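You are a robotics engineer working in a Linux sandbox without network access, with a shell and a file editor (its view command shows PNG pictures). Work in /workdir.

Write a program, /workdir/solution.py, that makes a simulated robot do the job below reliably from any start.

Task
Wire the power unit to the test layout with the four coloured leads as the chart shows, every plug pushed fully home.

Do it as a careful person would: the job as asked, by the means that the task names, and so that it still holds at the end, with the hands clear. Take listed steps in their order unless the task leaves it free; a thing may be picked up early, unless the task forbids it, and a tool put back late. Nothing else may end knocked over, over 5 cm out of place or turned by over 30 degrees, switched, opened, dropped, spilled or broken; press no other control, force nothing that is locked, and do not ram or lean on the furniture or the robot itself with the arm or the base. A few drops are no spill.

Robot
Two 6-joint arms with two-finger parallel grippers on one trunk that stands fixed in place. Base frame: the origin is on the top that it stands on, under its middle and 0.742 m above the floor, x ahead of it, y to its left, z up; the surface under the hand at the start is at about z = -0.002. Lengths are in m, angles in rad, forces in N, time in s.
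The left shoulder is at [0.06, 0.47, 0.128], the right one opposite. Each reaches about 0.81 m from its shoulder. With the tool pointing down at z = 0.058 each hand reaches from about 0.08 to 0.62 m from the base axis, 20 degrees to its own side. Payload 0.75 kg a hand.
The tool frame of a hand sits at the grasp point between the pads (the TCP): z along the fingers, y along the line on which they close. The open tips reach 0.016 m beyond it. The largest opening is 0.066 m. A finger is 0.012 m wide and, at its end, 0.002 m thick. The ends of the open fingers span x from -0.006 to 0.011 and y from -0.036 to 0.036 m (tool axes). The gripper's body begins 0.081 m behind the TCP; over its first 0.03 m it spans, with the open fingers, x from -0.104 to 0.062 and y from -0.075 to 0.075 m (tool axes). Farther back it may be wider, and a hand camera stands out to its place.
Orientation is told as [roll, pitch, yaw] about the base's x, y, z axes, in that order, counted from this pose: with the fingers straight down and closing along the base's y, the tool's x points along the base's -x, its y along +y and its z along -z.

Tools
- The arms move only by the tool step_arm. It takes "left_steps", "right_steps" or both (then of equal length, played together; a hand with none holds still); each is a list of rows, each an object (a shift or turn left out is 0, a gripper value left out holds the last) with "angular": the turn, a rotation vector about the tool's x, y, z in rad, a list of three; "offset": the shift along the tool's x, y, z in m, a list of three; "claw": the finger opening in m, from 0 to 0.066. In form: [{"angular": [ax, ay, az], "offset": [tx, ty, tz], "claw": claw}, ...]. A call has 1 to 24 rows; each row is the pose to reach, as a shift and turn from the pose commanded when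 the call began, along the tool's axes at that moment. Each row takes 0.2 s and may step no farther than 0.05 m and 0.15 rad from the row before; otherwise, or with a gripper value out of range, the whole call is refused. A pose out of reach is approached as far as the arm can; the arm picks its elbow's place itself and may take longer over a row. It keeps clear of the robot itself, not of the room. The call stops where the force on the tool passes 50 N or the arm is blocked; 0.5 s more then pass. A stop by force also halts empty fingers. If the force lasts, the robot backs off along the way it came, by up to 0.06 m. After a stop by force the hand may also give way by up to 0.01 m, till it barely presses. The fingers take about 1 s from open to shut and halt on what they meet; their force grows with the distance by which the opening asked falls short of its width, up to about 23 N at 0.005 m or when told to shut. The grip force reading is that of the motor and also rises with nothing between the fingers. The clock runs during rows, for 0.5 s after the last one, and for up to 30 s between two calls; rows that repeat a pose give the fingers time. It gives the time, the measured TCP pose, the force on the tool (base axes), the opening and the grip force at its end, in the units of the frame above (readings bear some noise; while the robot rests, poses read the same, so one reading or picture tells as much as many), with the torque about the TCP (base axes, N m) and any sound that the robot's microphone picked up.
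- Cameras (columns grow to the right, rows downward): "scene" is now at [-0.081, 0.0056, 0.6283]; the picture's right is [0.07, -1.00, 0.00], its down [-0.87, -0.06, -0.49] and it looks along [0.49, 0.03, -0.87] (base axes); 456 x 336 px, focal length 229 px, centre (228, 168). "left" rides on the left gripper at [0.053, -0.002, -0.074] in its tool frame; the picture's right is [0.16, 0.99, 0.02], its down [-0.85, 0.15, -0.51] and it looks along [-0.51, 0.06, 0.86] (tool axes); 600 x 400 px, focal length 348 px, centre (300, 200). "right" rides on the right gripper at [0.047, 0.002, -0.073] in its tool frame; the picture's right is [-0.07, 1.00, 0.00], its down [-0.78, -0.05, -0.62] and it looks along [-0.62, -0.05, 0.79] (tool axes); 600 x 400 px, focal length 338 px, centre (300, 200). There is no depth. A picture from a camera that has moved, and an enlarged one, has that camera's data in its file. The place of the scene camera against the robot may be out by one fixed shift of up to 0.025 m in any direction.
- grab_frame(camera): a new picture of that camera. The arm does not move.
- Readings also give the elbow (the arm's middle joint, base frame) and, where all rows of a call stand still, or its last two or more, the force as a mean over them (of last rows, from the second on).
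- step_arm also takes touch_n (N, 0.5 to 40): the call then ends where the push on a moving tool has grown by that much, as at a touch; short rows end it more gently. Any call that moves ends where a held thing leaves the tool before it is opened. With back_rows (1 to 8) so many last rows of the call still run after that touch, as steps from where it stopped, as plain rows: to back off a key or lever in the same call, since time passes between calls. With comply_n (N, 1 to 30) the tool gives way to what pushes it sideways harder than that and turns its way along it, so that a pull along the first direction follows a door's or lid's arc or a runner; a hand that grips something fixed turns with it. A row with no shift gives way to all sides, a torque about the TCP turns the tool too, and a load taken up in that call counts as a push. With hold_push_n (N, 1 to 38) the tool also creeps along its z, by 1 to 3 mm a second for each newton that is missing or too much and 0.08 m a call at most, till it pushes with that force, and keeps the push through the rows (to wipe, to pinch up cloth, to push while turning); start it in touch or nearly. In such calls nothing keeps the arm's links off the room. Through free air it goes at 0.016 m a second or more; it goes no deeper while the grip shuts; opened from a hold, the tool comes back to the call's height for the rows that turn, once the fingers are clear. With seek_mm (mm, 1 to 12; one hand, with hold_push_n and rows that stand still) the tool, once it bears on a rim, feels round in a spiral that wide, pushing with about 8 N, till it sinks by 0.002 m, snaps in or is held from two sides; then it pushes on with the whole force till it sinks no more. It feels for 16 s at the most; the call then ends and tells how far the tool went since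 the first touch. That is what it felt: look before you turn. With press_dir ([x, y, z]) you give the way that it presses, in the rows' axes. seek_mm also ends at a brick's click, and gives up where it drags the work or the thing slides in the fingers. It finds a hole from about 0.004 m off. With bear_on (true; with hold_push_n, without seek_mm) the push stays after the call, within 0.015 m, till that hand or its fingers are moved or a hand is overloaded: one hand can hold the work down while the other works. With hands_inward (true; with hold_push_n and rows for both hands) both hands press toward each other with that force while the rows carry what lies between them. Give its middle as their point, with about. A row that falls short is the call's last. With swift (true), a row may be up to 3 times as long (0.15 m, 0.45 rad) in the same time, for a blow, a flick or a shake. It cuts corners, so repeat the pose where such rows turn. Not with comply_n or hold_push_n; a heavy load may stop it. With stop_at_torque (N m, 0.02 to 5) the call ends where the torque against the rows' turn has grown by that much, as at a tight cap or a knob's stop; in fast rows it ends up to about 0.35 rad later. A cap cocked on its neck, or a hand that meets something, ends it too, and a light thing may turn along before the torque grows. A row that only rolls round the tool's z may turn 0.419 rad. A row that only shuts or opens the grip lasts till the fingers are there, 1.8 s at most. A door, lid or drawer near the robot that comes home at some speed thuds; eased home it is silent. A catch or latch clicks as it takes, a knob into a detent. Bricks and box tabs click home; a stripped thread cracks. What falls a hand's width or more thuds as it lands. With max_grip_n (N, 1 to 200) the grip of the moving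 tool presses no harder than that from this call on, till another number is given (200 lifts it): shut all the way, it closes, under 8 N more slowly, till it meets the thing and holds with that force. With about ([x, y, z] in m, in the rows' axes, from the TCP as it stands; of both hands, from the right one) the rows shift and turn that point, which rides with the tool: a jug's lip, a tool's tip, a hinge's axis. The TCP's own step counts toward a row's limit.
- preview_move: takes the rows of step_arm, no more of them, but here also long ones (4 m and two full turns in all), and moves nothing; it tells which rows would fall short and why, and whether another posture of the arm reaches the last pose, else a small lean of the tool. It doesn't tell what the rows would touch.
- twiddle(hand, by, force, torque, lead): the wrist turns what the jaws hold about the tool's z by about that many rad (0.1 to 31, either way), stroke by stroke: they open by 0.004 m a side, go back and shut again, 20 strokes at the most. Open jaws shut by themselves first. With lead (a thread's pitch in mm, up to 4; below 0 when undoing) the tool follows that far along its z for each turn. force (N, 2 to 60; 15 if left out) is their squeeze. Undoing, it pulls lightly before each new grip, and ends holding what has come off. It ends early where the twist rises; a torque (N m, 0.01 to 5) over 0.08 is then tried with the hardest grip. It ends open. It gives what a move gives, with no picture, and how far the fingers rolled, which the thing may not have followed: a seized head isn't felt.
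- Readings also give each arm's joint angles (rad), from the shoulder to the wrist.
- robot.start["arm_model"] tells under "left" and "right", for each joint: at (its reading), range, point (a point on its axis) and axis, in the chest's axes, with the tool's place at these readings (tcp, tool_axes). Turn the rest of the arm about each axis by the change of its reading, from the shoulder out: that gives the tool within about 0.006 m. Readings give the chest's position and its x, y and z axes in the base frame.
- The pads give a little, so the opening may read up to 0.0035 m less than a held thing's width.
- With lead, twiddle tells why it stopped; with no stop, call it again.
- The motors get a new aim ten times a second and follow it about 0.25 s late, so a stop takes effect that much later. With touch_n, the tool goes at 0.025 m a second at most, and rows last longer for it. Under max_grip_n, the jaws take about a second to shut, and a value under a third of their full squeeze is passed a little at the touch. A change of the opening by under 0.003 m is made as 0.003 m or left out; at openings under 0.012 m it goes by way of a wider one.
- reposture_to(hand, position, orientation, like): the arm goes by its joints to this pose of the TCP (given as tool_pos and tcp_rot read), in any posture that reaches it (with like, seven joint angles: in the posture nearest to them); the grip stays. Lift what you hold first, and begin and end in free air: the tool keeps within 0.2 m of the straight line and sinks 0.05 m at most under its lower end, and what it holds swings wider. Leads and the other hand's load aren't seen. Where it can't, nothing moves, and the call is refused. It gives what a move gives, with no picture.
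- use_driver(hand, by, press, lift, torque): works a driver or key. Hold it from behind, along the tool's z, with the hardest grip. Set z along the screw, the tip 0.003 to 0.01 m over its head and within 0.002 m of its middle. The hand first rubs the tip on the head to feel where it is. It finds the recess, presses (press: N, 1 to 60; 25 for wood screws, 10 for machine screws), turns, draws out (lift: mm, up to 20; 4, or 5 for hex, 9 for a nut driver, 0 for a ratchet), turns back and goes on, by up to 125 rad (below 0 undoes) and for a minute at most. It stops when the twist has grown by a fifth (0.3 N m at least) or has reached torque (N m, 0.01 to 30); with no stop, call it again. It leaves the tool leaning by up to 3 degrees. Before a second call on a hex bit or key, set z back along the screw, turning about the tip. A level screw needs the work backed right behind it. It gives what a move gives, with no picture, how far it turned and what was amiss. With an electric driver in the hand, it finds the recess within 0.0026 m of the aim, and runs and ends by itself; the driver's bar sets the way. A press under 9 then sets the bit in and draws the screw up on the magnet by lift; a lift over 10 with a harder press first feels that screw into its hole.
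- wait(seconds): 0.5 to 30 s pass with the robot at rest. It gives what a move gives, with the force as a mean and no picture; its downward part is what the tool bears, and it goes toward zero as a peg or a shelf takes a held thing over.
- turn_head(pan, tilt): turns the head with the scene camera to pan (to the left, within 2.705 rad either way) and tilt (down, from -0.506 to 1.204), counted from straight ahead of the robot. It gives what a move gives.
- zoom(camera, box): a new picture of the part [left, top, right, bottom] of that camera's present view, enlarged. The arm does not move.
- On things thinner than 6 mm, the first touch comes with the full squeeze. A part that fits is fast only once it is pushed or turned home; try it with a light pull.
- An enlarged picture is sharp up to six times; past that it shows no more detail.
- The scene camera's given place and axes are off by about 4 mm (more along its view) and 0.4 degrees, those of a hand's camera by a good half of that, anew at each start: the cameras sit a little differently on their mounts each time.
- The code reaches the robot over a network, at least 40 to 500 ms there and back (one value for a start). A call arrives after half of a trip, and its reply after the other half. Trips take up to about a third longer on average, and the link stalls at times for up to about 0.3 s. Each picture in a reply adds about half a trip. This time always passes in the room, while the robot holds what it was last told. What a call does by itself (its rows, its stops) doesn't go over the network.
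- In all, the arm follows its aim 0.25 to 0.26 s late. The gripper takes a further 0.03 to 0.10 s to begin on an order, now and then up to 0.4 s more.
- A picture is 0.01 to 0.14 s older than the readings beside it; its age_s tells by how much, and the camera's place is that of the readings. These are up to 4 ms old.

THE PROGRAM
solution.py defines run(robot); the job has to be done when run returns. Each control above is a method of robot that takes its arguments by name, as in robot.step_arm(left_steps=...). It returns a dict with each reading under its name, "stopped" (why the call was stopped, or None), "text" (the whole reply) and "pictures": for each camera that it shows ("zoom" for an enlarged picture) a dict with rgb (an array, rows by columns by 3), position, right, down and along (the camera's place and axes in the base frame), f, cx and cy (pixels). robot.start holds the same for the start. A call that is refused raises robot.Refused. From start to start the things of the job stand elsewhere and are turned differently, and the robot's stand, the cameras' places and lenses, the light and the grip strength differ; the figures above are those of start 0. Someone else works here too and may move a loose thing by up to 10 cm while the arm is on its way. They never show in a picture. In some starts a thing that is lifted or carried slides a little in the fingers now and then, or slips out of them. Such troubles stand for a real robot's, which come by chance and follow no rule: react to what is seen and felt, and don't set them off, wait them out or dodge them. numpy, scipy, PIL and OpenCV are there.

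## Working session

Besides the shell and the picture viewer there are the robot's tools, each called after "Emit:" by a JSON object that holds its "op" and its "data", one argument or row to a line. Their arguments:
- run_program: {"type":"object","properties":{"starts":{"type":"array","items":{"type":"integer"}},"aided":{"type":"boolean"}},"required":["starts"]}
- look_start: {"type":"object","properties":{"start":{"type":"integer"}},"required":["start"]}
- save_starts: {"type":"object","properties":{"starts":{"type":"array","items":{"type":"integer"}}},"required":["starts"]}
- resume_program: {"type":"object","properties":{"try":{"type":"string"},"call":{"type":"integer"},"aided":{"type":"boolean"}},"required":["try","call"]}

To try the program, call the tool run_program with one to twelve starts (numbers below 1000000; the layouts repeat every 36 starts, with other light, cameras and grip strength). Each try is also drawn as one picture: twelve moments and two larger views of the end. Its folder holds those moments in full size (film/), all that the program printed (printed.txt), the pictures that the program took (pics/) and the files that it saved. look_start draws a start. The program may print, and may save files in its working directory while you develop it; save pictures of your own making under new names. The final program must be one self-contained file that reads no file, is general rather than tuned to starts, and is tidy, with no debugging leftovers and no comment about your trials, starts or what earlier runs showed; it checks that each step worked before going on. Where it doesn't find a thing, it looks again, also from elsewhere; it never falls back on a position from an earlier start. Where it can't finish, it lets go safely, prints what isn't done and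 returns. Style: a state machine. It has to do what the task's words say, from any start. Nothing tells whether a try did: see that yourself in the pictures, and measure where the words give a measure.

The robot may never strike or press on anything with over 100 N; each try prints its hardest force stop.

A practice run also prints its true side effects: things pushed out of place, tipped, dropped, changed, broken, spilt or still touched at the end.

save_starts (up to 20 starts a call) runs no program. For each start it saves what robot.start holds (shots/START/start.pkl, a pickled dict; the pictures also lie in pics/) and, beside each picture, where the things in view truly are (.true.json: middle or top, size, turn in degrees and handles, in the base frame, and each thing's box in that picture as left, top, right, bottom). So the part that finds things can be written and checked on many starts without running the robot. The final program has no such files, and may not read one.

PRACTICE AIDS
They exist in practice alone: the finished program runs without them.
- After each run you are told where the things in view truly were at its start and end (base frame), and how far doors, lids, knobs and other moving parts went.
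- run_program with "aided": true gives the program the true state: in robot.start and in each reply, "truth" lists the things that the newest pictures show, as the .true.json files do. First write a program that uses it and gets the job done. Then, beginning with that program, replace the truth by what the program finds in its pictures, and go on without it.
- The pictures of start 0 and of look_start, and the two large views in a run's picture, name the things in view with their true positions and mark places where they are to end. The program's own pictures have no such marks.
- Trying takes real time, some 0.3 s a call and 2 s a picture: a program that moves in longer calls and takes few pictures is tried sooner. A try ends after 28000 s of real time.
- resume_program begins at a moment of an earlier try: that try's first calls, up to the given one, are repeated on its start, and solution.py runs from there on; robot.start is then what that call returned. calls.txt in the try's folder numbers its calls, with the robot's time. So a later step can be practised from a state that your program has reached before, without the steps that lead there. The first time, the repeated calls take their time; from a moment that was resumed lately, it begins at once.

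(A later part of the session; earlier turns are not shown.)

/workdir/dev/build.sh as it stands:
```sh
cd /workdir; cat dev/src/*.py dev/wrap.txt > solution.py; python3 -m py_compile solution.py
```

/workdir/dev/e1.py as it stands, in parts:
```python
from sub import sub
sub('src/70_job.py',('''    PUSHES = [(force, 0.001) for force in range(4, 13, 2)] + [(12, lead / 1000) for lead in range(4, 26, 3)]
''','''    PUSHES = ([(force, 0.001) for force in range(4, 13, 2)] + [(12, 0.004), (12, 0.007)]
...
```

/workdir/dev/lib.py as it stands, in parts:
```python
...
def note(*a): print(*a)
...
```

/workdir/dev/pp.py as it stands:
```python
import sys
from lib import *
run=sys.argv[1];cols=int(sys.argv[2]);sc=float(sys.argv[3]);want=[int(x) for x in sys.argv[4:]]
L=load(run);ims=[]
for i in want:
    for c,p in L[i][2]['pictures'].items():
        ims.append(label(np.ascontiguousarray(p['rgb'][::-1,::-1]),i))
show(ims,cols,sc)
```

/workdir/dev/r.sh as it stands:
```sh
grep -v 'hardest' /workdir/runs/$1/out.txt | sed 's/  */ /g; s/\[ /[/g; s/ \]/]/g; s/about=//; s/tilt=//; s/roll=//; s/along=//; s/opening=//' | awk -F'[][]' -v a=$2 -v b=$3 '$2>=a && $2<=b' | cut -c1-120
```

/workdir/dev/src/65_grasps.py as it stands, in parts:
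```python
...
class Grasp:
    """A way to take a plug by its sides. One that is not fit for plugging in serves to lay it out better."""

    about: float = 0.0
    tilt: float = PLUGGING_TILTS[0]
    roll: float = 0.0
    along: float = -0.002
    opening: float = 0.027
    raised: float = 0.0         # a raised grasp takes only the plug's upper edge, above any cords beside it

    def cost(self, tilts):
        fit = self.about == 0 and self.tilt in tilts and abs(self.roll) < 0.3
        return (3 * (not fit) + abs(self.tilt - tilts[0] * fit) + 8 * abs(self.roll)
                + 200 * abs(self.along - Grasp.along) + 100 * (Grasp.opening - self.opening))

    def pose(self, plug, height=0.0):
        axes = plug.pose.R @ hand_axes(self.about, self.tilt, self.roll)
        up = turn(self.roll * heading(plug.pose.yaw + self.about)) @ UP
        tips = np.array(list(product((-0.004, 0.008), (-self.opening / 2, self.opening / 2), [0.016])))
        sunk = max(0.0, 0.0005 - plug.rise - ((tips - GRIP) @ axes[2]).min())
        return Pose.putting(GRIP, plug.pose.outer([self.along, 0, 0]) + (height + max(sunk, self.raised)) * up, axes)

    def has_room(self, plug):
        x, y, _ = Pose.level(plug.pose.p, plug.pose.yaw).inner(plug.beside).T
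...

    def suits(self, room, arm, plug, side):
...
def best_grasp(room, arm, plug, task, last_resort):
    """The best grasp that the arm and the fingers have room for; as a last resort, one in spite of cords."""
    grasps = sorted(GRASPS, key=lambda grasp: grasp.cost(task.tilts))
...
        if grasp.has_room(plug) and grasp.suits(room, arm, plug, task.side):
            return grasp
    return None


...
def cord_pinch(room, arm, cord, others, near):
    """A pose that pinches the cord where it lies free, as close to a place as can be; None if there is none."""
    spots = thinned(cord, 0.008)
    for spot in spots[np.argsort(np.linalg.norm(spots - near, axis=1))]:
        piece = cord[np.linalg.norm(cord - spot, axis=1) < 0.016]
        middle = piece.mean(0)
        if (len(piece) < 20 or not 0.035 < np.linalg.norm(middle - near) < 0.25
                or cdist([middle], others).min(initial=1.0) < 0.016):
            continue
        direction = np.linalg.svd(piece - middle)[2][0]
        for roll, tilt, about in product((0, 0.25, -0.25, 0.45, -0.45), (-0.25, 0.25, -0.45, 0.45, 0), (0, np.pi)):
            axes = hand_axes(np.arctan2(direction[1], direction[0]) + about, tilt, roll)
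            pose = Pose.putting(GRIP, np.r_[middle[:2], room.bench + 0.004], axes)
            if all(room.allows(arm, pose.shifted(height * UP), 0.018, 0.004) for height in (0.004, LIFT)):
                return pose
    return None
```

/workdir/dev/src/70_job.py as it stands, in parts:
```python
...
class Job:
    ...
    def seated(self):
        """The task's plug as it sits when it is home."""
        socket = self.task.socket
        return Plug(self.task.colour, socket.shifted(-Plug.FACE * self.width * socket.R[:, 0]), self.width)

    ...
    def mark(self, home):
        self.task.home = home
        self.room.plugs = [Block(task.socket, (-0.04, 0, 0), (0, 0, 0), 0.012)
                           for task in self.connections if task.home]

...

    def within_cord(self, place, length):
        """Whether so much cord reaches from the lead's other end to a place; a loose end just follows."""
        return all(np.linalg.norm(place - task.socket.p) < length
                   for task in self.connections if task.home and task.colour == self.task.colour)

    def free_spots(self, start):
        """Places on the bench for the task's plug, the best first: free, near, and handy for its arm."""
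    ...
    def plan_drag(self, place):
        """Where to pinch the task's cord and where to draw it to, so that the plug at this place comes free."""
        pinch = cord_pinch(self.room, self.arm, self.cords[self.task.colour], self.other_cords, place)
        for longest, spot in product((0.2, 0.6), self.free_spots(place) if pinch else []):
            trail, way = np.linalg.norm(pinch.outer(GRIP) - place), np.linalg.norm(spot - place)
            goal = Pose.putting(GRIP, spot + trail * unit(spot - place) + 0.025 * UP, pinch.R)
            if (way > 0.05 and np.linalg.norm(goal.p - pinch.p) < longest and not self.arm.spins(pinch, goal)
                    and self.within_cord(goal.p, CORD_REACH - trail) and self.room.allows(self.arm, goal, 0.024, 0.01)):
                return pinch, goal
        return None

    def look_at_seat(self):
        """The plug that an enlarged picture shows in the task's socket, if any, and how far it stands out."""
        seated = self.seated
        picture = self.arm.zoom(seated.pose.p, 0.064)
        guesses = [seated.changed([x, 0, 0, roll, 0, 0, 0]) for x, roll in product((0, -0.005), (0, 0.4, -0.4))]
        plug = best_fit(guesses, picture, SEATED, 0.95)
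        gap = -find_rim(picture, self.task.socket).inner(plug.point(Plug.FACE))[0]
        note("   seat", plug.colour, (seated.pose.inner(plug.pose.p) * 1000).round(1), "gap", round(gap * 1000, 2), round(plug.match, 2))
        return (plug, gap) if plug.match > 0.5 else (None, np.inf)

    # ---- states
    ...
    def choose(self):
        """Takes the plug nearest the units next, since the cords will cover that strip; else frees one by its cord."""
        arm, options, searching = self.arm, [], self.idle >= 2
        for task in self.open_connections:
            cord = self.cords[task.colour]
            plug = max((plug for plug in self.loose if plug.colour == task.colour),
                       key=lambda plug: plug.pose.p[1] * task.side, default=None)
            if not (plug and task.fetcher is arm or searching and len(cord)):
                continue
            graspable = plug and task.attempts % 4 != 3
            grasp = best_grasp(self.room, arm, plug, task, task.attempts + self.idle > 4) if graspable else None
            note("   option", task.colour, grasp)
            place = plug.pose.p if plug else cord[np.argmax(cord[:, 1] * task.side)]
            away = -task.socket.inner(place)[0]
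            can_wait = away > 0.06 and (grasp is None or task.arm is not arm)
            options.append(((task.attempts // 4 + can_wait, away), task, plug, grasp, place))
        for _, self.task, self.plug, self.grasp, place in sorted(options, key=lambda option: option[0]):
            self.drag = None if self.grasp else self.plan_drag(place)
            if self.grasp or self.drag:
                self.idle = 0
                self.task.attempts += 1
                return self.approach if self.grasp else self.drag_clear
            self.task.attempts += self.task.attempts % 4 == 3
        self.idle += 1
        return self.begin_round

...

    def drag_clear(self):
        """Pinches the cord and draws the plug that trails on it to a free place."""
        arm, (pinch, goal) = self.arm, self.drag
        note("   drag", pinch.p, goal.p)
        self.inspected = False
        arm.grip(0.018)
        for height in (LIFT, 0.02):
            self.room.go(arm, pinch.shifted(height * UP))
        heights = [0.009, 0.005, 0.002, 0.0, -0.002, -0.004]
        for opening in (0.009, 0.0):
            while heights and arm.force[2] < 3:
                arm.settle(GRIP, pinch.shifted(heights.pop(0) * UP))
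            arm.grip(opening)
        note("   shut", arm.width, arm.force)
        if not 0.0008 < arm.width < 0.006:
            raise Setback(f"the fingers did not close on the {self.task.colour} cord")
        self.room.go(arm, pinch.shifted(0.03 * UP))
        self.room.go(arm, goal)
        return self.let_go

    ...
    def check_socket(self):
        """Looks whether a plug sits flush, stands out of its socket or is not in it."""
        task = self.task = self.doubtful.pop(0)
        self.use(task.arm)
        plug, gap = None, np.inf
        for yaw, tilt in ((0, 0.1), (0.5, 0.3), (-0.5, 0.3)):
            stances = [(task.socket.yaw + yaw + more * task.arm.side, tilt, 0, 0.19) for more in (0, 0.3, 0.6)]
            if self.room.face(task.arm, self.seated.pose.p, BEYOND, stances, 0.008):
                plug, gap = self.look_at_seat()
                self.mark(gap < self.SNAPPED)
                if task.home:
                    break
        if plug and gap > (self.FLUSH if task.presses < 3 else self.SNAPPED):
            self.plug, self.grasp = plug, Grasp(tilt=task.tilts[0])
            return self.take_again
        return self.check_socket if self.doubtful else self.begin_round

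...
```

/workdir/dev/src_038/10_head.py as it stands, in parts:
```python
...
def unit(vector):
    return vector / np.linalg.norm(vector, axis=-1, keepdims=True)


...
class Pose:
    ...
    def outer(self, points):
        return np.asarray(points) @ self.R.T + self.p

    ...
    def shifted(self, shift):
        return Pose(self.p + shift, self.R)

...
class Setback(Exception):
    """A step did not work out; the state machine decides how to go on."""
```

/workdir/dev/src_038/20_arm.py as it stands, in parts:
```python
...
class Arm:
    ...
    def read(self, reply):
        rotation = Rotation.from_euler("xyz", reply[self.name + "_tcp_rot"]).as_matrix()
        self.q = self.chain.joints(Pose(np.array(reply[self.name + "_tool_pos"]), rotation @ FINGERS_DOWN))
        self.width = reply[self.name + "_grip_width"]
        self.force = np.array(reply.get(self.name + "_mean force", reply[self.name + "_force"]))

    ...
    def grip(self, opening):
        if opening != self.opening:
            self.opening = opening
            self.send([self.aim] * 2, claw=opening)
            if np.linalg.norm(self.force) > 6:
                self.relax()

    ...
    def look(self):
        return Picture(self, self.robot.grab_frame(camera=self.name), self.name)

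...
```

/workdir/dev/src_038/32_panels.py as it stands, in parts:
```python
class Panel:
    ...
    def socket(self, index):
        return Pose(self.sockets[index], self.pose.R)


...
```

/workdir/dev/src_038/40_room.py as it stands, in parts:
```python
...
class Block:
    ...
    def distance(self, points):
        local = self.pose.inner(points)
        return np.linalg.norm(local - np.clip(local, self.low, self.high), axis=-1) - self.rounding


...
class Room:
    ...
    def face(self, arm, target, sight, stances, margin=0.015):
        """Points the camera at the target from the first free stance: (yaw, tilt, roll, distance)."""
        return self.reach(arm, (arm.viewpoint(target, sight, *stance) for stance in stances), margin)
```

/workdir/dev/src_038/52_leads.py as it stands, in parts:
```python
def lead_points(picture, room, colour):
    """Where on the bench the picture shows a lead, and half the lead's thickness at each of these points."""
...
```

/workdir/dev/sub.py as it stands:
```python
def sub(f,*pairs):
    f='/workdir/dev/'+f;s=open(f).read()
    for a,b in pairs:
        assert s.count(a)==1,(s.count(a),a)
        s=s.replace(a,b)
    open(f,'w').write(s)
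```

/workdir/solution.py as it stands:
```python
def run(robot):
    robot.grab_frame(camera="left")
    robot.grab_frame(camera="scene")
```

View /workdir/tmp/m.png

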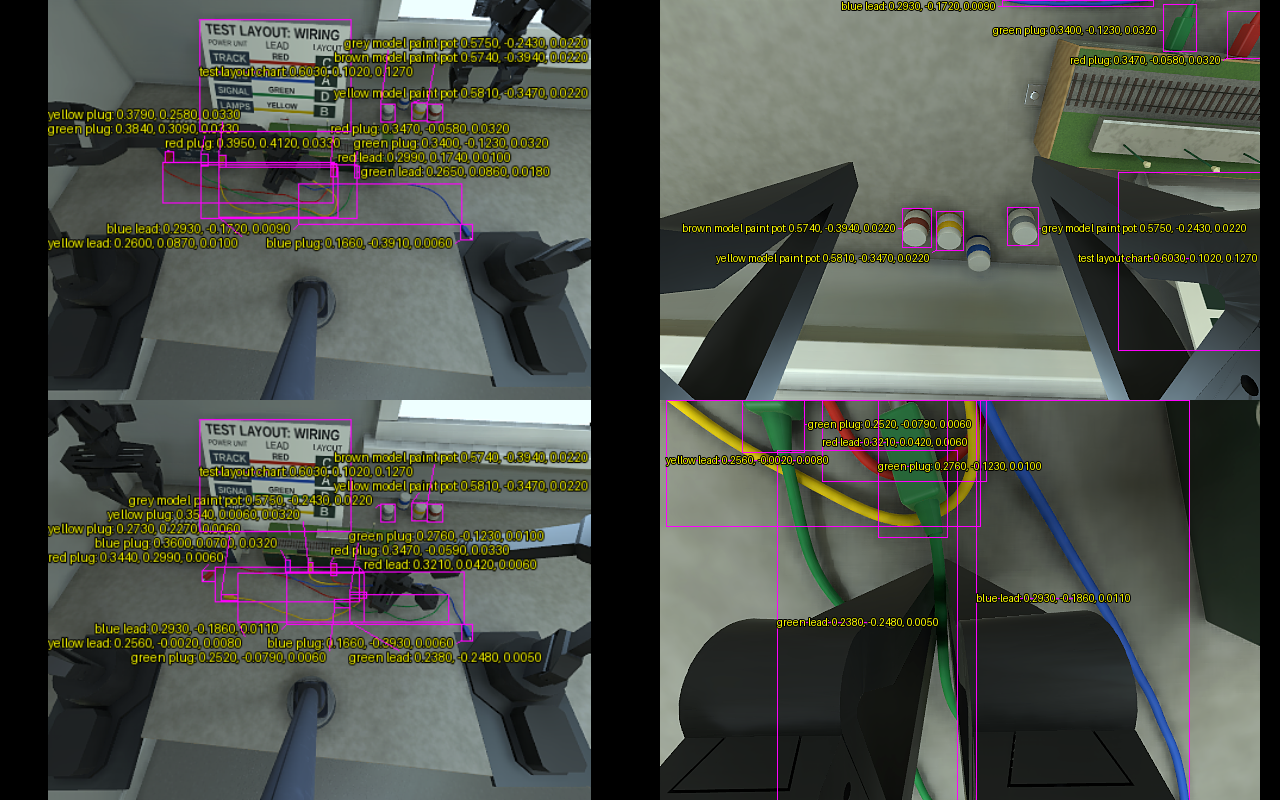

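View /workdir/runs/044_start204/pics/941_left.png

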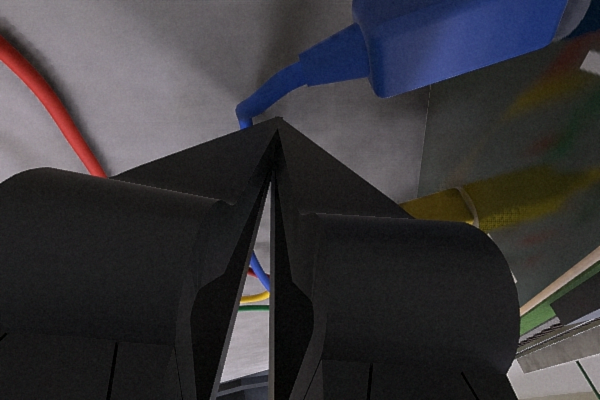

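```bash
cd /workdir/dev; cat > /tmp/e.py <<'E'
from sub import sub
sub('src/65_grasps.py',
("    raised: float = 0.0         # a raised grasp takes only the plug's upper edge, above any cords beside it\n",
 "    raised: float = 0.0         # a raised grasp takes only the plug's upper edge, above any cords beside it\n"
 "    heedless: bool = False      # whether even a cord across the plug is put up with\n"),
("""        return self.raised or np.sum((abs(x - self.along) < 0.008) & (abs(y) < self.opening / 2 + 0.004)) < 4
""","""        aside = 0.004 if self.raised else self.opening / 2 + 0.004
        return self.heedless or np.sum((abs(x - self.along) < 0.008) & (abs(y) < aside)) < 4
"""),
("""    for grasp in grasps + [replace(grasp, raised=0.005, opening=0.019) for grasp in grasps if last_resort]:
""","""    raised = [replace(grasp, raised=0.005, opening=0.019) for grasp in grasps if grasp.opening == Grasp.opening]
    for grasp in grasps + raised + [replace(grasp, heedless=True) for grasp in raised if last_resort]:
"""),
("""                or cdist([middle], others).min(initial=1.0) < 0.016):
""","""                or cdist([middle], others).min(initial=1.0) < 0.016
                or any(block.distance(middle) < 0.035 for block in room.plugs)):
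"""))
sub('src/70_job.py',
('''    def within_cord(self, place, length):
        """Whether so much cord reaches from the lead's other end to a place; a loose end just follows."""
        return all(np.linalg.norm(place - task.socket.p) < length
                   for task in self.connections if task.home and task.colour == self.task.colour)
''','''    def other_end(self, task):
        return next(other for other in self.connections if other.colour == task.colour and other is not task)

    def plug_for(self, task):
        """The loose plug in view that is meant for a socket. When work has stalled, either arm may fetch it."""
        plugs = [plug for plug in self.loose if plug.colour == task.colour]
        if task.fetcher is self.arm or self.idle and len(plugs) + self.other_end(task).home >= 2:
            return max(plugs, key=lambda plug: plug.pose.p[1] * task.side, default=None)
        return None

    def within_cord(self, place, length):
        """Whether so much cord reaches from the lead's other end to a place; a loose end just follows."""
        other = self.other_end(self.task)
        return not other.home or np.linalg.norm(place - other.socket.p) < length
'''),
('''        """Where to pinch the task's cord and where to draw it to, so that the plug at this place comes free."""
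        pinch = cord_pinch(self.room, self.arm, self.cords[self.task.colour], self.other_cords, place)
        for longest, spot in product((0.2, 0.6), self.free_spots(place) if pinch else []):
''','''        """Where to pinch the task's cord and where to draw it to, so that the plug at this place comes free.

        A long drag sweeps other leads along, so it is allowed only after rounds in which nothing else was possible.
        """
        pinch = cord_pinch(self.room, self.arm, self.cords[self.task.colour], self.other_cords, place)
        for longest, spot in product((0.2, 0.2 + 0.07 * self.idle), self.free_spots(place) if pinch else []):
'''),
('''            cord = self.cords[task.colour]
            plug = max((plug for plug in self.loose if plug.colour == task.colour),
                       key=lambda plug: plug.pose.p[1] * task.side, default=None)
            if not (plug and task.fetcher is arm or searching and len(cord)):
''','''            plug, cord = self.plug_for(task), self.cords[task.colour]
            if not (plug or searching and len(cord)):
'''),
("cord[np.argmax(cord[:, 1] * task.side)]","cord[cdist([self.other_end(task).socket.p], cord).argmax()]"),
("return self.approach if self.grasp else self.drag_clear","return self.approach if self.grasp else self.aim_at_cord"),
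('''    def drag_clear(self):
        """Pinches the cord and draws the plug that trails on it to a free place."""
''','''    def aim_at_cord(self):
        """Looks along the cord from over the pinch: one that is off the bench seems shifted from elsewhere."""
        arm, (pinch, goal) = self.arm, self.drag
        arm.grip(0.04)
        self.room.go(arm, pinch.shifted(LIFT * UP))
        spot, across = pinch.outer(GRIP), unit(pinch.R[:, 1] * [1, 1, 0])
        offsets = lead_points(arm.look(), self.room, self.task.colour)[0] - spot
        distances = np.linalg.norm(offsets, axis=1)
        note("   cord off", distances.min(initial=1.0))
        if distances.min(initial=1.0) > 0.025:
            raise Setback(f"the {self.task.colour} cord is no longer where it was")
        self.drag = pinch.shifted(np.mean(offsets[distances < distances.min() + 0.004] @ across) * across), goal
        return self.drag_clear

    def drag_clear(self):
        """Pinches the cord and draws the plug that trails on it to a free place; the next scan tells the outcome."""
'''),
('''        for height in (LIFT, 0.02):
            self.room.go(arm, pinch.shifted(height * UP))
''','''        for height in (0.045, 0.02):
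            self.room.go(arm, pinch.shifted(height * UP))
'''),
('''        if not 0.0008 < arm.width < 0.006:
            raise Setback(f"the fingers did not close on the {self.task.colour} cord")
''','''        if arm.width > 0.006:
            raise Setback(f"the fingers closed on more than the {self.task.colour} cord")
'''),
('''        plug, gap = None, np.inf
        for yaw, tilt in ((0, 0.1), (0.5, 0.3), (-0.5, 0.3)):
            stances = [(task.socket.yaw + yaw + more * task.arm.side, tilt, 0, 0.19) for more in (0, 0.3, 0.6)]
            if self.room.face(task.arm, self.seated.pose.p, BEYOND, stances, 0.008):
                plug, gap = self.look_at_seat()
                self.mark(gap < self.SNAPPED)
                if task.home:
                    break
        if plug and gap > (self.FLUSH if task.presses < 3 else self.SNAPPED):
            self.plug, self.grasp = plug, Grasp(tilt=task.tilts[0])
            return self.take_again
''','''        views = []
        for yaw, tilt in ((0, 0.1), (0.5, 0.3), (-0.5, 0.3)):
            stances = [(task.socket.yaw + yaw + more * task.arm.side, tilt, 0, 0.19) for more in (0, 0.3, 0.6)]
            if self.room.face(task.arm, self.seated.pose.p, BEYOND, stances, 0.008):
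                views.append(self.look_at_seat())
                plug, gap = max(views, key=lambda view: view[0].match)
                self.mark(plug.match > 0.5 and gap < self.SNAPPED)
                if task.home and (gap < self.FLUSH or plug.match > 0.9):
                    break
        if views and plug.match > 0.5 and gap > (self.FLUSH if task.presses < 3 else self.SNAPPED):
            self.plug, self.grasp = plug, Grasp(tilt=task.tilts[0])
            return self.take_again
'''),
('''        """The plug that an enlarged picture shows in the task's socket, if any, and how far it stands out."""''',
 '''        """The plug that best fits an enlarged picture of the task's socket, and how far it stands out."""'''),
("        return (plug, gap) if plug.match > 0.5 else (None, np.inf)\n","        return plug, gap\n"))
E
python3 - < /tmp/e.py; cat src/50_plugs.py; sh r.sh 038_start201 296 345; grep -h ' seat ' ../runs/038*/out.txt | awk '{print $NF, $(NF-1)}' | sort -n | head -30 | tr '\n' ';'
```

```text
# ---------------------------------------------------------------- plugs and cords

# How far a plug may stray from a guess: along and about its own x, y, z, and in size.
LYING = (0.01, 0.01, 0.003, 0.1, 0.05, 0.3, 0.03)
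HELD = (0.005, 0.003, 0.004, 0.04, 0.2, 0.05, 0.001)
SEATED = (0.005, 0.002, 0.0002, 0.1, 0.03, 0.03, 0.001)


def tint(picture, colour):
    """How strongly each pixel has a lead's colour; the bench's brightness counts as one."""
    if colour not in picture.tints:
        balanced = cv2.GaussianBlur(picture.rgb / picture.white, (0, 0), 0.5 if picture.f < 500 else 1.2)
        hue, saturation, value = cv2.split(cv2.cvtColor(balanced.astype(np.float32), cv2.COLOR_RGB2HSV))
        lead_hue, lead_saturation = LEADS[colour]
        like = np.clip((32 - abs((hue - lead_hue + 180) % 360 - 180)) / 14, 0, 1)
        picture.tints[colour] = like * value * np.clip(2 * saturation / lead_saturation - 0.6, 0, 1)
    return picture.tints[colour]


def circle_at(x, radius):
    angles = np.linspace(0, 2 * np.pi, 24, endpoint=False)
    return np.column_stack([np.full(24, x), radius * np.cos(angles), radius * np.sin(angles)])


def rounded_box(half, radius):
    ball = np.vstack([circle_at(np.sin(a), np.cos(a)) for a in np.linspace(-np.pi / 2, np.pi / 2, 9)])
    corners = np.array(list(product((-1, 1), repeat=3)))
    return np.vstack([c * (np.array(half) - radius) + radius * ball[np.all(ball * c > -1e-9, 1)] for c in corners])


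@dataclass(eq=False)
class Plug:
    """A plug: the middle of its body with x toward the pin, and the body's width, which scales the rest."""

    colour: str
    pose: Pose
    width: float
    roll: float = 0.0           # how far a twisted cord or a grip by the edges turns the body about its length
    match: float = 0.0          # the share of its outline that the pictures bear out
    beside: np.ndarray = None   # points of the leads that lie round it

    FACE, TIP, TAIL = 1.075, 1.775, -1.9
    BODY = rounded_box((FACE, 0.5, 0.5), 0.165)
    BOOT = np.vstack([circle_at(-FACE, 0.335), circle_at(TAIL, 0.205)])
    CORD = np.vstack([circle_at(TAIL + 0.05, 0.22), circle_at(TAIL - 1, 0.3)])

    @property
    def rise(self):
        """How high its middle is over the bench that it rests on; its stiff cord may stand it on its pin."""
        return self.width * max((abs(np.cos(self.roll)) + abs(np.sin(self.roll))) / 2, -2 * self.pose.R[2, 0])

    def point(self, along):
        return self.pose.outer([along * self.width, 0, 0])

    def pixels(self, picture, points):
        return picture.project(self.pose.outer(self.width * points @ turn([-self.roll, 0, 0])))

    def outline(self, picture):
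        """Points of the model on its coloured outline, and the outline's normals in the picture."""
        hulls = []
        for part in (self.BODY, self.BOOT, self.CORD):
            pixels = self.pixels(picture, part).astype(np.float32)
            order = cv2.convexHull(pixels, returnPoints=False)[:, 0]
            hulls.append((part[np.r_[order, order[0]]], pixels[np.r_[order, order[0]]]))
        points, normals = [], []
        for (part, pixels), count in zip(hulls, (80, 30)):
            sides = np.diff(pixels, axis=0)
            run = np.r_[0, np.cumsum(np.linalg.norm(sides, axis=1))]
            for at in np.interp((np.arange(count) + 0.5) / count * run[-1], run, np.arange(len(run))):
                k, t = int(at), at % 1
                pixel = (pixels[k] + t * sides[k]).tolist()
                if all(other is pixels or cv2.pointPolygonTest(other, pixel, False) < 0 for _, other in hulls):
                    points.append(part[k] + t * (part[k + 1] - part[k]))
                    normals.append([sides[k, 1], -sides[k, 0]])
        return np.array(points), unit(np.array(normals))

    def edges(self, picture, reach):
        """Looks across the outline for the colour's edge: model points, normals, pixels found, share found."""
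        points, normals = self.outline(picture)
        scale = picture.f / np.linalg.norm(self.pose.p - picture.camera.p)
        steps = np.linspace(-1, 1, 2 * int(reach * scale) + 9) * (int(reach * scale) + 4)
        lines = self.pixels(picture, points)[:, None] + normals[:, None] * steps[:, None]
        profiles = np.sqrt(sample(tint(picture, self.colour), lines) + 0.05)
        fall = ndimage.gaussian_filter1d(-profiles, 1.5, axis=1, order=1, mode="nearest")
        best = (fall * (1 - 0.4 * (steps / steps[-1]) ** 2)).argmax(1)
        rows = np.arange(len(points))
        found = fall[rows, best] > 0.022
        return points[found], normals[found] / scale, lines[rows, best][found], found.mean()

    def fouled(self, picture):
        """Whether a picture from behind shows a cord across the pin, where it would be pinched."""
        strip = np.array([[(x, y, 0.5) for y in np.linspace(-0.55, 0.55, 11)] for x in np.linspace(1.2, 1.7, 6)])
        colour = sum(sample(tint(picture, lead), self.pixels(picture, strip)) for lead in LEADS)
        return np.median(colour, axis=1).max() > 0.33

    def changed(self, change):
        """Shifted along and turned about its own axes (six numbers), and grown by a share (the seventh)."""
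        pose = self.pose @ Pose(np.array(change[:3]), turn([0, *change[4:6]]))
        return Plug(self.colour, pose, self.width * (1 + change[6]), self.roll + change[3])

    def fitted(self, pictures, spread):
        """The plug that fits the pictures; `spread` tells how far each number may stray from this one's."""
        def misfits(values):
            plug = self.changed(values * spread)
            return [((plug.pixels(picture, points) - pixels) * normals).sum(1)
                    for picture, (points, normals, pixels, _) in zip(pictures, edges)]

        def residuals(values):
            ratio = np.concatenate(misfits(values)) / noise
            return np.r_[0.3 * np.sign(ratio) * np.sqrt(np.log1p(ratio ** 2)) * noise / 0.0001, values]

        values = np.zeros(7)
        for limit in np.geomspace(0.0035, 0.0006, 5):
            edges = [self.changed(values * spread).edges(picture, limit) for picture in pictures]
            noise = limit / 4
            values = least_squares(residuals, values, method="lm", max_nfev=60).x
        plug = self.changed(values * spread)
        plug.match = min(edge[3] * np.sum(abs(misfit) < 0.0004) / max(len(misfit), 1)
                         for misfit, edge in zip(misfits(values), edges))
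        return plug


def best_fit(guesses, picture, spread, enough):
    """Fits one guess after the other till one matches well enough; gives the best."""
    fits = []
    for guess in guesses:
        fits.append(guess.fitted([picture], spread))
        if fits[-1].match > enough:
            break
    return max(fits, key=lambda fit: fit.match)


[296] settle [-0.3 0.1 0.] [-1. -3. 0.] 0.4
[297] held yellow [3.1 -0.2 -1.8] ypr [0.1 8.7 0.7] w 12.13 m 0.90 0.0109
[297] hole 0.95 [-0. 0. 0.2]
[297] == enter right ('yellow', 'test layout')
[298] settle [0.9 0.4 0.5] [-2. -3. -0.] 0.2
[299] settle [0.4 -0.2 -0.] [-2. -3. -0.] 0.3
[300] settle [-0.1 0.8 1.1] [-2. -3. 0.] 0.3
[301] settle [-0.5 -0.1 -0.4] [-2. -3. -1.] 0.3
[302] settle [0.2 -0.3 -0.9] [-3. -4. 1.] 0.4
[302] == push_home right ('yellow', 'test layout')
[303] push (4, 0.001) [2.7 -0.2 1.] [-4. 0. 1.] 
[304] push (6, 0.001) [3.3 -0.4 0.9] [-7. -1. 3.] 
[305] push (8, 0.001) [3.6 -0.5 1.] [-9. -1. 1.] 
[306] push (10, 0.001) [3.7 -0.5 1.] [-11. -2. -0.] 
[307] push (12, 0.001) [3.8 -0.6 1.] [-12. 0. 2.] 
[308] push (12, 0.004) [3.7 -0.5 0.7] [-15. -3. 1.] 
[309] push (12, 0.007) [4.1 -0.4 0.7] [-17. -5. 1.] 
[310] push (12, 0.01) [4.6 -0.3 0.8] [-19. -8. 4.] 
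[311] push (15, 0.01) [4.9 -0.3 0.8] [-22. -7. 2.] 
[312] push (18, 0.01) [4.9 -0.4 0.8] [-23. -10. 2.] 
[313] push (21, 0.01) [5. -0.3 0.8] [-23. -9. 2.] 
[314] push (24, 0.01) [5.1 -0.3 0.8] [-25. -8. 0.] 
[315] push (27, 0.01) [5.1 -0.5 0.8] [-28. -12. 2.] 
[316] push (30, 0.01) [5.3 -0.5 0.8] [-29. -13. 1.] 
[317] push (33, 0.01) [5.4 -0.5 0.9] [-31. -14. -0.] 
[318] push (36, 0.01) [5.5 -0.3 0.9] [-31. -14. -2.] 
[319] push (39, 0.01) [5.7 -0.4 0.9] [-31. -15. -1.] 
[321] held yellow [2.8 -0.3 -1.6] ypr [-0.3 7.6 0.9] w 12.13 m 0.75 0.0109
[321] PUSHED 0 False [-3.3 -0.1 1.2] -0.7
[321] == back_out right ('yellow', 'test layout')
[322] pull (4, 0.001) [5.2 0.2 1.5] [4. 0. 1.] 
[323] pull (6, 0.001) [5.2 0.3 1.5] [7. 2. 1.] 
[324] pull (8, 0.001) [5.1 0.3 1.4] [9. 1. -1.] 
[325] pull (10, 0.001) [5.1 0.4 1.4] [11. 1. 1.] 
[326] pull (12, 0.001) [5.1 0.4 1.4] [13. 0. -0.] 
[327] pull (12, 0.004) [5.1 0.4 1.4] [14. 3. 1.] 
[328] pull (12, 0.007) [5.1 0.3 1.4] [16. 6. -0.] 
[329] pull (12, 0.01) [5. 0.3 1.4] [18. 8. -1.] 
[330] pull (15, 0.01) [-62.5 26.6 -3.5] [0. 3. 0.] 
[331] settle [0.3 0.4 1.2] [1. 2. -0.] 0.5
[332] settle [-0.9 0.3 0.1] [2. 4. -0.] 0.2
[333] settle [-0.3 0.5 0.6] [2. 4. -1.] 0.3
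[333] == line_up right ('yellow', 'test layout')
[335] settle [-0.4 0.8 1.5] [1. 2. -1.] 0.1
[336] held yellow [2.9 -0.2 -1.6] ypr [-0.2 9.1 0.3] w 12.13 m 0.88 0.0109
[336] hole 0.96 [-0. 0.1 0.1]
[336] == enter right ('yellow', 'test layout')
[337] settle [0.7 0. -0.8] [1. 2. -1.] 0.6
[338] settle [-1.2 -1.6 -2.4] [2. 4. -1.] 1.2
[339] settle [-0.9 -0.6 -0.6] [2. 4. -0.] 1.1
[340] settle [-0.4 -1.5 -0.2] [1. 3. -1.] 1.6
[341] settle [0.7 1. 0.1] [1. 2. -1.] 0.8
[342] settle [0.4 0.2 -1.1] [1. 3. -1.] 1.5
[342] == push_home right ('yellow', 'test layout')
[343] push (4, 0.001) [2.1 -0.4 1.2] [-3. 1. -3.] 
[344] push (6, 0.001) [2.9 -0.4 1.3] [-5. 1. -2.] 
[345] push (8, 0.001) [3.4 -0.4 1.4] [-7. 2. -3.] 
0.74 1.14;0.74 1.76;0.77 1.98;0.77 2.02;0.77 2.09;0.81 0.04;0.84 -0.04;0.86 -0.26;0.86 -0.33;0.86 -0.36;0.86 -0.44;0.86 -0.49;0.91 -0.3;0.92 0.07;0.94 -0.51;0.94 0.01;0.95 -0.47;0.97 -0.13;0.97 -0.14;0.97 0.36;0.98 -0.08;0.98 -0.2;0.98 -0.45;0.98 -0.5;0.98 0.04;0.99 -0.01;0.99 -0.03;0.99 -0.11;0.99 -0.27;0.99 -0.29;
```

```bash
cd /workdir/dev; cat > /tmp/f.py <<'E'
import re,glob,sys
for r in sorted(glob.glob('/workdir/runs/03[1-8]*')):
    try: L=open(r+'/out.txt').read().split('\n')
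    except: continue
    out=[];f=None
    for l in L:
        if '== push_home' in l:
            w=re.findall(r"'([^']*)'",l)
            if not w: break
            who=w[0][0]+w[1][0].upper();f=0;done=False
        if '  push ' in l and not done:
            b=re.findall(r'\[([^\]]*)\]',l)
            if 'snap' in l: done=True
            else: f=max(f,-float(b[2].split()[0]))
        if 'PUSHED' in l: out.append((who,f"{f:.0f}{'' if done else '!'}"))
    if len(out)>6: print(r[-12:],' '.join(f'{a}:{b:>3}' for a,b in sorted(out,key=lambda o:(o[0][1],'rbgy'.index(o[0][0])))))
E
python3 /tmp/f.py; sh r.sh 038_start201 440 520 | grep -A22 push_home | head -50
```

```text
031_start146 rP: 18 bP: 13 gP: 19 yP: 16 rT: 15 bT: 14 gT: 17 yT: 13
031_start149 rP: 17 bP: 16 gP: 17 yP: 16 rT: 17 bT: 17 gT: 15 yT: 17
031_start150 rP: 17 bP: 18 gP: 17 yP: 16 rT: 17 bT: 18 gT: 16 yT: 16
031_start151 rP: 18 bP: 17 gP: 17 yP: 17 rT: 18 bT: 17 gT: 18 yT: 17
031_start152 rP: 15 bP: 17 gP: 14 yP: 15 rT: 18 bT: 18 gT: 19 yT: 16
031_start153 rP: 19 bP: 15 gP: 18 yP: 17 rT: 16 bT: 18 gT: 15 yT: 18
031_start154 rP:  7 bP:  7 gP:  6 yP:  6 rT:  9 bT:  7 gT:  7 yT:  6
031_start155 rP:  9 bP: 15 gP: 16 yP: 13 rT: 10 bT: 12 gT: 10 yT: 13
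031_start158 rP: 17 bP: 18 gP: 17 yP: 16 rT: 18 bT: 21 gT: 18 yT: 17
031_start159 rP: 16 bP: 16 gP: 16 yP: 15 rT: 13 bT:25! bT:13! bT: 8! bT: 16 gT: 16 yT: 17
031_start161 rP: 17 bP: 18 gP: 19 yP: 18 rT: 18 bT: 16 gT: 16 yT: 19
031_start171 rP: 11 bP:  8 gP: 10 yP: 12 rT:  9 bT: 10 gT:  7 yT: 10
036_start180 rP: 13 bP: 14 gP: 25 yP: 15 rT: 15 bT: 13 gT: 15 yT: 13
036_start181 rP: 16 bP: 16 gP: 16 yP: 15 rT: 19 bT: 16 gT: 14 yT: 15
036_start182 rP: 14 bP: 14 gP: 16 yP: 17 rT: 16 bT: 15 gT: 17 yT: 18
036_start184 rP: 17 bP: 16 gP: 17 yP: 17 rT: 21 bT: 19 gT: 21 yT: 18
036_start185 rP: 13 bP: 13 gP: 15 yP: 12 rT: 13 bT: 15 gT: 14 yT: 15
036_start186 rP: 13 bP: 17 gP: 17 yP: 17 rT: 16 bT: 19 gT: 16 yT: 16
038_start194 rP: 18 bP: 17 gP: 17 yP: 10 rT: 13 bT: 23 gT: 15 yT: 11
038_start199 rP: 18 bP: 17 gP: 16 yP: 12 rT: 10 bT: 15 gT: 18 yT: 15
038_start200 rP:  9 bP: 17 gP: 12 yP: 12 rT: 11 bT: 11 gT: 17 yT: 10
038_start201 rP: 17 bP: 17 gP: 19 yP: 16 rT: 16 bT: 17 gT: 17 yT:31! yT:29! yT:31! yT:15! yT: 28
038_start202 rP:  6 bP:  9 gP:  7 yP:  7 rT:  7 bT:  4 gT:  7 yT:  7
038_start203 rP:  7 bP:  6 gP:  7 yP:  5 rT:  6 bT:  6 gT:  6 yT:  7
038_start204 rP: 17 gP: 16 yP: 16 rT: 16 bT: 17 gT: 18 yT: 17
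038_start205 rP:  7 bP:  7 gP:  9 yP:  6 rT:  6 bT:  7 gT:  7 yT:  6
[477] == push_home right ('yellow', 'test layout')
[478] push (4, 0.001) [1.9 -0.1 0.8] [-4. -1. 1.] 
[479] push (6, 0.001) [3.2 -0.1 0.8] [-6. -1. 1.] 
[480] push (8, 0.001) [3.4 -0.2 0.8] [-8. -0. 2.] 
[481] push (10, 0.001) [4.2 -0.3 0.8] [-11. -2. 1.] 
[482] push (12, 0.001) [4.6 -0.3 0.9] [-13. -1. 1.] 
[483] push (12, 0.004) [5.2 -0.3 0.7] [-16. -5. 3.] 
[484] push (12, 0.007) [5.3 -0.3 0.7] [-17. -6. 4.] 
[485] push (12, 0.01) [5.3 -0.3 0.6] [-20. -9. 3.] 
[486] push (15, 0.01) [5.8 -0.2 0.8] [-21. -7. 3.] 
[487] push (18, 0.01) [5.8 -0.2 0.9] [-22. -7. 1.] 
[488] push (21, 0.01) [5.8 -0.3 0.8] [-23. -11. 1.] 
[489] push (24, 0.01) [5.8 -0.2 0.8] [-24. -9. 1.] 
[490] push (27, 0.01) [6.2 -0.2 0.9] [-25. -8. -0.] 
[491] push (30, 0.01) [7. -0.3 0.9] [-27. -11. 0.] 
[492] push (33, 0.01) [7. -0.4 0.8] [-28. -12. 0.] 
[493] push (36, 0.01) [8.8 -0.2 1.1] [-28. -12. -1.] snap
[495] held yellow [1.3 -0.2 -0.3] ypr [-1.7 20.5 -1.7] w 12.14 m 0.84 0.0109
[495] PUSHED 0 True [-1. 0.1 1.1] -0.7
[495] == press_flush right ('yellow', 'test layout')
[496] press 10 [7.6 -0.5 0.8] [-10. 0. -1.]
[497] press 16 [7.8 -0.5 0.6] [-16. 1. 1.]
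[498] press 21 [7.8 -0.5 0.7] [-16. 1. -2.]
```

```bash
cd /workdir/dev; python3 resume.py 038_start201 321 release yellow right "j.hole=j.task.socket;j.stop=j.begin_round"; sh r.sh 038_start201 465 477 | grep held
```

```text
[465] held yellow [1.3 0. 0.1] ypr [-0.1 20.7 -0.2] w 12.14 m 0.80 0.0109
[470] held yellow [2.1 -0.2 -1.5] ypr [-0. 17.2 0.2] w 12.14 m 0.89 0.0109
[473] held yellow [2.1 -0.3 -1.6] ypr [-0.2 17.1 0.4] w 12.14 m 0.84 0.0109
```

Emit:
{"op": "resume_program", "data": {
  "try": "038_start201",
  "call": 321
}}

```text
start 201: the program ran to its end; ended at 736 s after 88 calls; force stops 0; side effects: none; picture: runs/046_start201/film.png
truly, at the start (base frame, m): red lead middle [0.313, -0.038, -0.006]; red plug middle [0.341, 0.249, -0.002], turned 77.0 degrees; red plug middle [0.298, -0.332, -0.002], turned 108.0 degrees; blue lead middle [0.128, -0.005, -0.006]; green lead middle [0.319, 0.106, -0.005]; green plug middle [0.343, 0.401, -0.002], turned 24.0 degrees; green plug middle [0.288, -0.186, -0.002], turned 164.0 degrees; yellow plug middle [0.291, 0.358, -0.002], turned 70.0 degrees; test layout chart middle [0.603, 0.068, 0.128], turned -91.0 degrees; grey model paint pot middle [0.593, -0.239, 0.015], turned 108.0 degrees
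truly, at the end (base frame, m): red lead middle [0.317, 0.006, 0.003]; red plug middle [0.332, 0.247, 0.0], turned 146.0 degrees; red plug middle [0.357, -0.072, 0.024], turned -152.0 degrees; blue lead middle [0.157, 0.064, -0.002]; blue plug middle [0.361, 0.054, 0.024], turned 166.0 degrees; green lead middle [0.308, 0.101, -0.001]; green plug middle [0.343, 0.396, -0.002], turned -173.0 degrees; green plug middle [0.355, -0.135, 0.024], turned -168.0 degrees; yellow lead middle [0.196, 0.146, -0.002]; yellow plug middle [0.359, -0.009, 0.024], turned -134.0 degrees; test layout chart middle [0.603, 0.068, 0.128], turned -91.0 degrees; yellow model paint pot middle [0.586, -0.313, 0.015], turned 1.0 degrees
```

```bash
cd /workdir/dev; sh r.sh 046_start201 0 70
```

```text
[3] == release
[5] settle [1.1 0.2 -0.6] [2. 3. -1.] 0.5
[6] settle [-1.1 0.1 -1.9] [2. 3. -0.] 1.2
[6] == check_socket
[9] seat yellow [-3.6 0.2 0.] gap 3.22 0.92
[11] seat yellow [-3.4 0.6 0.] gap 2.87 0.92
[13] seat yellow [-3.4 -0.7 0.] gap 2.94 0.95
[13] == take_again
[16] settle [-1. 0. -1.6] [1. 3. -0.] 0.2
[17] settle [0.3 0.6 -0.3] [1. 3. -0.] 0.4
[18] settle [-0.3 -0.5 -0.6] [1. 3. -0.] 1.1
[19] settle [-0.3 0.8 0.8] [1. 3. -1.] 1.7
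[20] settle [1.1 0.6 1.9] [1. 3. -1.] 1.9
[21] shut 0.0112 [1.24 3.53 -0.35]
[22] held yellow [4. -0.1 1.] ypr [1.6 21. -2.3] w 12.13 m 0.88 0.0112
[22] == push_home
[23] push (4, 0.001) [5.1 0.1 0.8] [-4. 1. -0.] 
[24] push (6, 0.001) [5. 0.1 0.8] [-7. 1. 0.] 
[25] push (8, 0.001) [5. -0. 0.9] [-7. 2. -1.] 
[26] push (10, 0.001) [5. -0. 0.8] [-10. 3. -0.] 
[27] push (12, 0.001) [5. -0. 0.8] [-11. 3. -1.] 
[28] push (12, 0.004) [5.1 0. 0.8] [-11. 1. -2.] 
[29] push (12, 0.007) [5.1 -0. 0.9] [-12. 1. -5.] 
[30] push (12, 0.01) [5.1 0.1 0.8] [-14. -1. -4.] 
[31] push (15, 0.01) [5.1 -0. 0.9] [-19. -1. -1.] 
[32] push (18, 0.01) [5.2 -0. 0.9] [-19. -2. -1.] 
[33] push (21, 0.01) [5.2 -0. 0.9] [-19. -1. -1.] 
[34] push (24, 0.01) [5.2 -0. 0.9] [-19. -2. -2.] 
[35] push (27, 0.01) [5.2 -0. 0.9] [-22. -2. -3.] 
[36] push (30, 0.01) [5.2 -0. 0.9] [-23. -2. -2.] 
[37] push (33, 0.01) [6.3 0. 1.] [-24. -4. -2.] 
[38] push (36, 0.01) [6.4 0. 1.] [-24. -3. -3.] 
[39] push (39, 0.01) [7.4 0.1 1.2] [-23. -3. -2.] 
[41] held yellow [2.6 0.1 3.] ypr [-0.6 24.4 -1.7] w 12.13 m 0.95 0.0109
[41] PUSHED 0 False [-3.1 0. 1.5] 0.0
[41] == back_out
[42] pull (4, 0.001) [5.3 0.4 1.] [5. 3. 0.] 
[43] pull (6, 0.001) [5.3 0.5 1.1] [7. 3. -0.] 
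[44] pull (8, 0.001) [5.3 0.5 1.1] [10. 2. 0.] 
[45] pull (10, 0.001) [5.3 0.6 1.1] [10. 3. 0.] 
[46] pull (12, 0.001) [5.3 0.7 1.1] [14. 2. 0.] 
[47] pull (12, 0.004) [5.3 0.7 1.1] [14. 2. 0.] 
[48] pull (12, 0.007) [5.2 0.8 1.1] [17. 6. 0.] 
[49] pull (12, 0.01) [5.2 0.7 1.1] [17. 9. 0.] 
[50] pull (15, 0.01) [5.1 0.8 1.1] [22. 9. 0.] 
[51] pull (18, 0.01) [5.1 0.8 1.1] [23. 8. -0.] 
[52] pull (21, 0.01) [5.1 0.8 1.1] [23. 8. 0.] 
[53] pull (24, 0.01) [4. 0.5 1.1] [23. 10. 0.] 
[54] pull (27, 0.01) [-65.3 24.4 -5.7] [5. 3. 0.] 
[55] settle [-0.2 2.7 2.7] [1. 2. 0.] 0.8
[56] settle [0.2 1.1 -1.2] [1. 3. -0.] 0.3
[57] settle [-0.4 0.1 0.6] [1. 3. 0.] 0.0
[57] == line_up
[59] settle [-2.4 2.5 -1.] [-1. -2. 0.] 0.4
[60] held yellow [3.3 -0.1 2.1] ypr [-0.7 24.3 -2.3] w 12.13 m 0.91 0.0109
[60] hole 0.81 [-0. -0.2 0.]
[60] == enter
[61] settle [2.1 -1.4 -0.8] [-1. -3. 0.] 0.3
[62] settle [-0.9 -0.9 -0.6] [-1. -1. 0.] 0.6
[63] settle [0.6 -1.1 0.2] [-1. -1. 0.] 0.6
[64] settle [0.3 1.7 0.2] [-1. -1. 0.] 0.2
[65] settle [-0.3 1.4 1.1] [-1. -3. 0.] 0.6
[66] settle [1.8 0.4 1.5] [-1. -2. 0.] 0.2
[66] == push_home
[67] push (4, 0.001) [0.2 -0.4 -0.9] [-8. -3. 3.] 
[68] push (6, 0.001) [2. 0. 0.2] [-7. -2. 0.] 
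[69] push (8, 0.001) [2.6 -0.2 0.3] [-9. -1. -0.] 
[70] push (10, 0.001) [2.9 -0.2 0.3] [-11. -0. 0.] 
```

```bash
cd /workdir/dev; sh r.sh 046_start201 71 90; python3 pp.py 046_start201 3 1 9 11 13 22 41 88
```

```text
[71] push (12, 0.001) [3.4 -0.2 0.3] [-13. -1. 1.] 
[72] push (12, 0.004) [3.8 -0.3 0.1] [-15. -4. 1.] 
[73] push (12, 0.007) [6. -0.2 0.2] [-16. -5. 1.] 
[74] push (12, 0.01) [8.3 -0.3 -0.2] [-21. -8. 4.] snap
[75] push (12, 0.01) [8.3 -0.2 -0.2] [-22. -11. 3.] snap
[77] held yellow [3.1 0. 2.3] ypr [-0.6 21.7 -0.2] w 12.13 m 0.84 0.0109
[77] PUSHED 1 True [-0.7 0.4 0.6] 0.0
[77] == press_flush
[78] press 10 [7.9 0.1 0.9] [-10. -1. -0.]
[79] press 16 [7.9 -0.1 0.9] [-18. -0. 1.]
[80] press 21 [8. -0.1 1.] [-18. -0. -7.]
[81] press 25 [8. -0.2 1.] [-22. -1. -5.]
[82] == release
[84] settle [-0.5 1.3 -0.6] [1. 2. -1.] 0.2
[85] settle [-0.6 1.5 0.9] [0. 2. -1.] 0.5
[85] == check_socket
[88] seat yellow [-0.2 0.2 0.1] gap -0.58 0.98
[88] cpu 1.836197797
```

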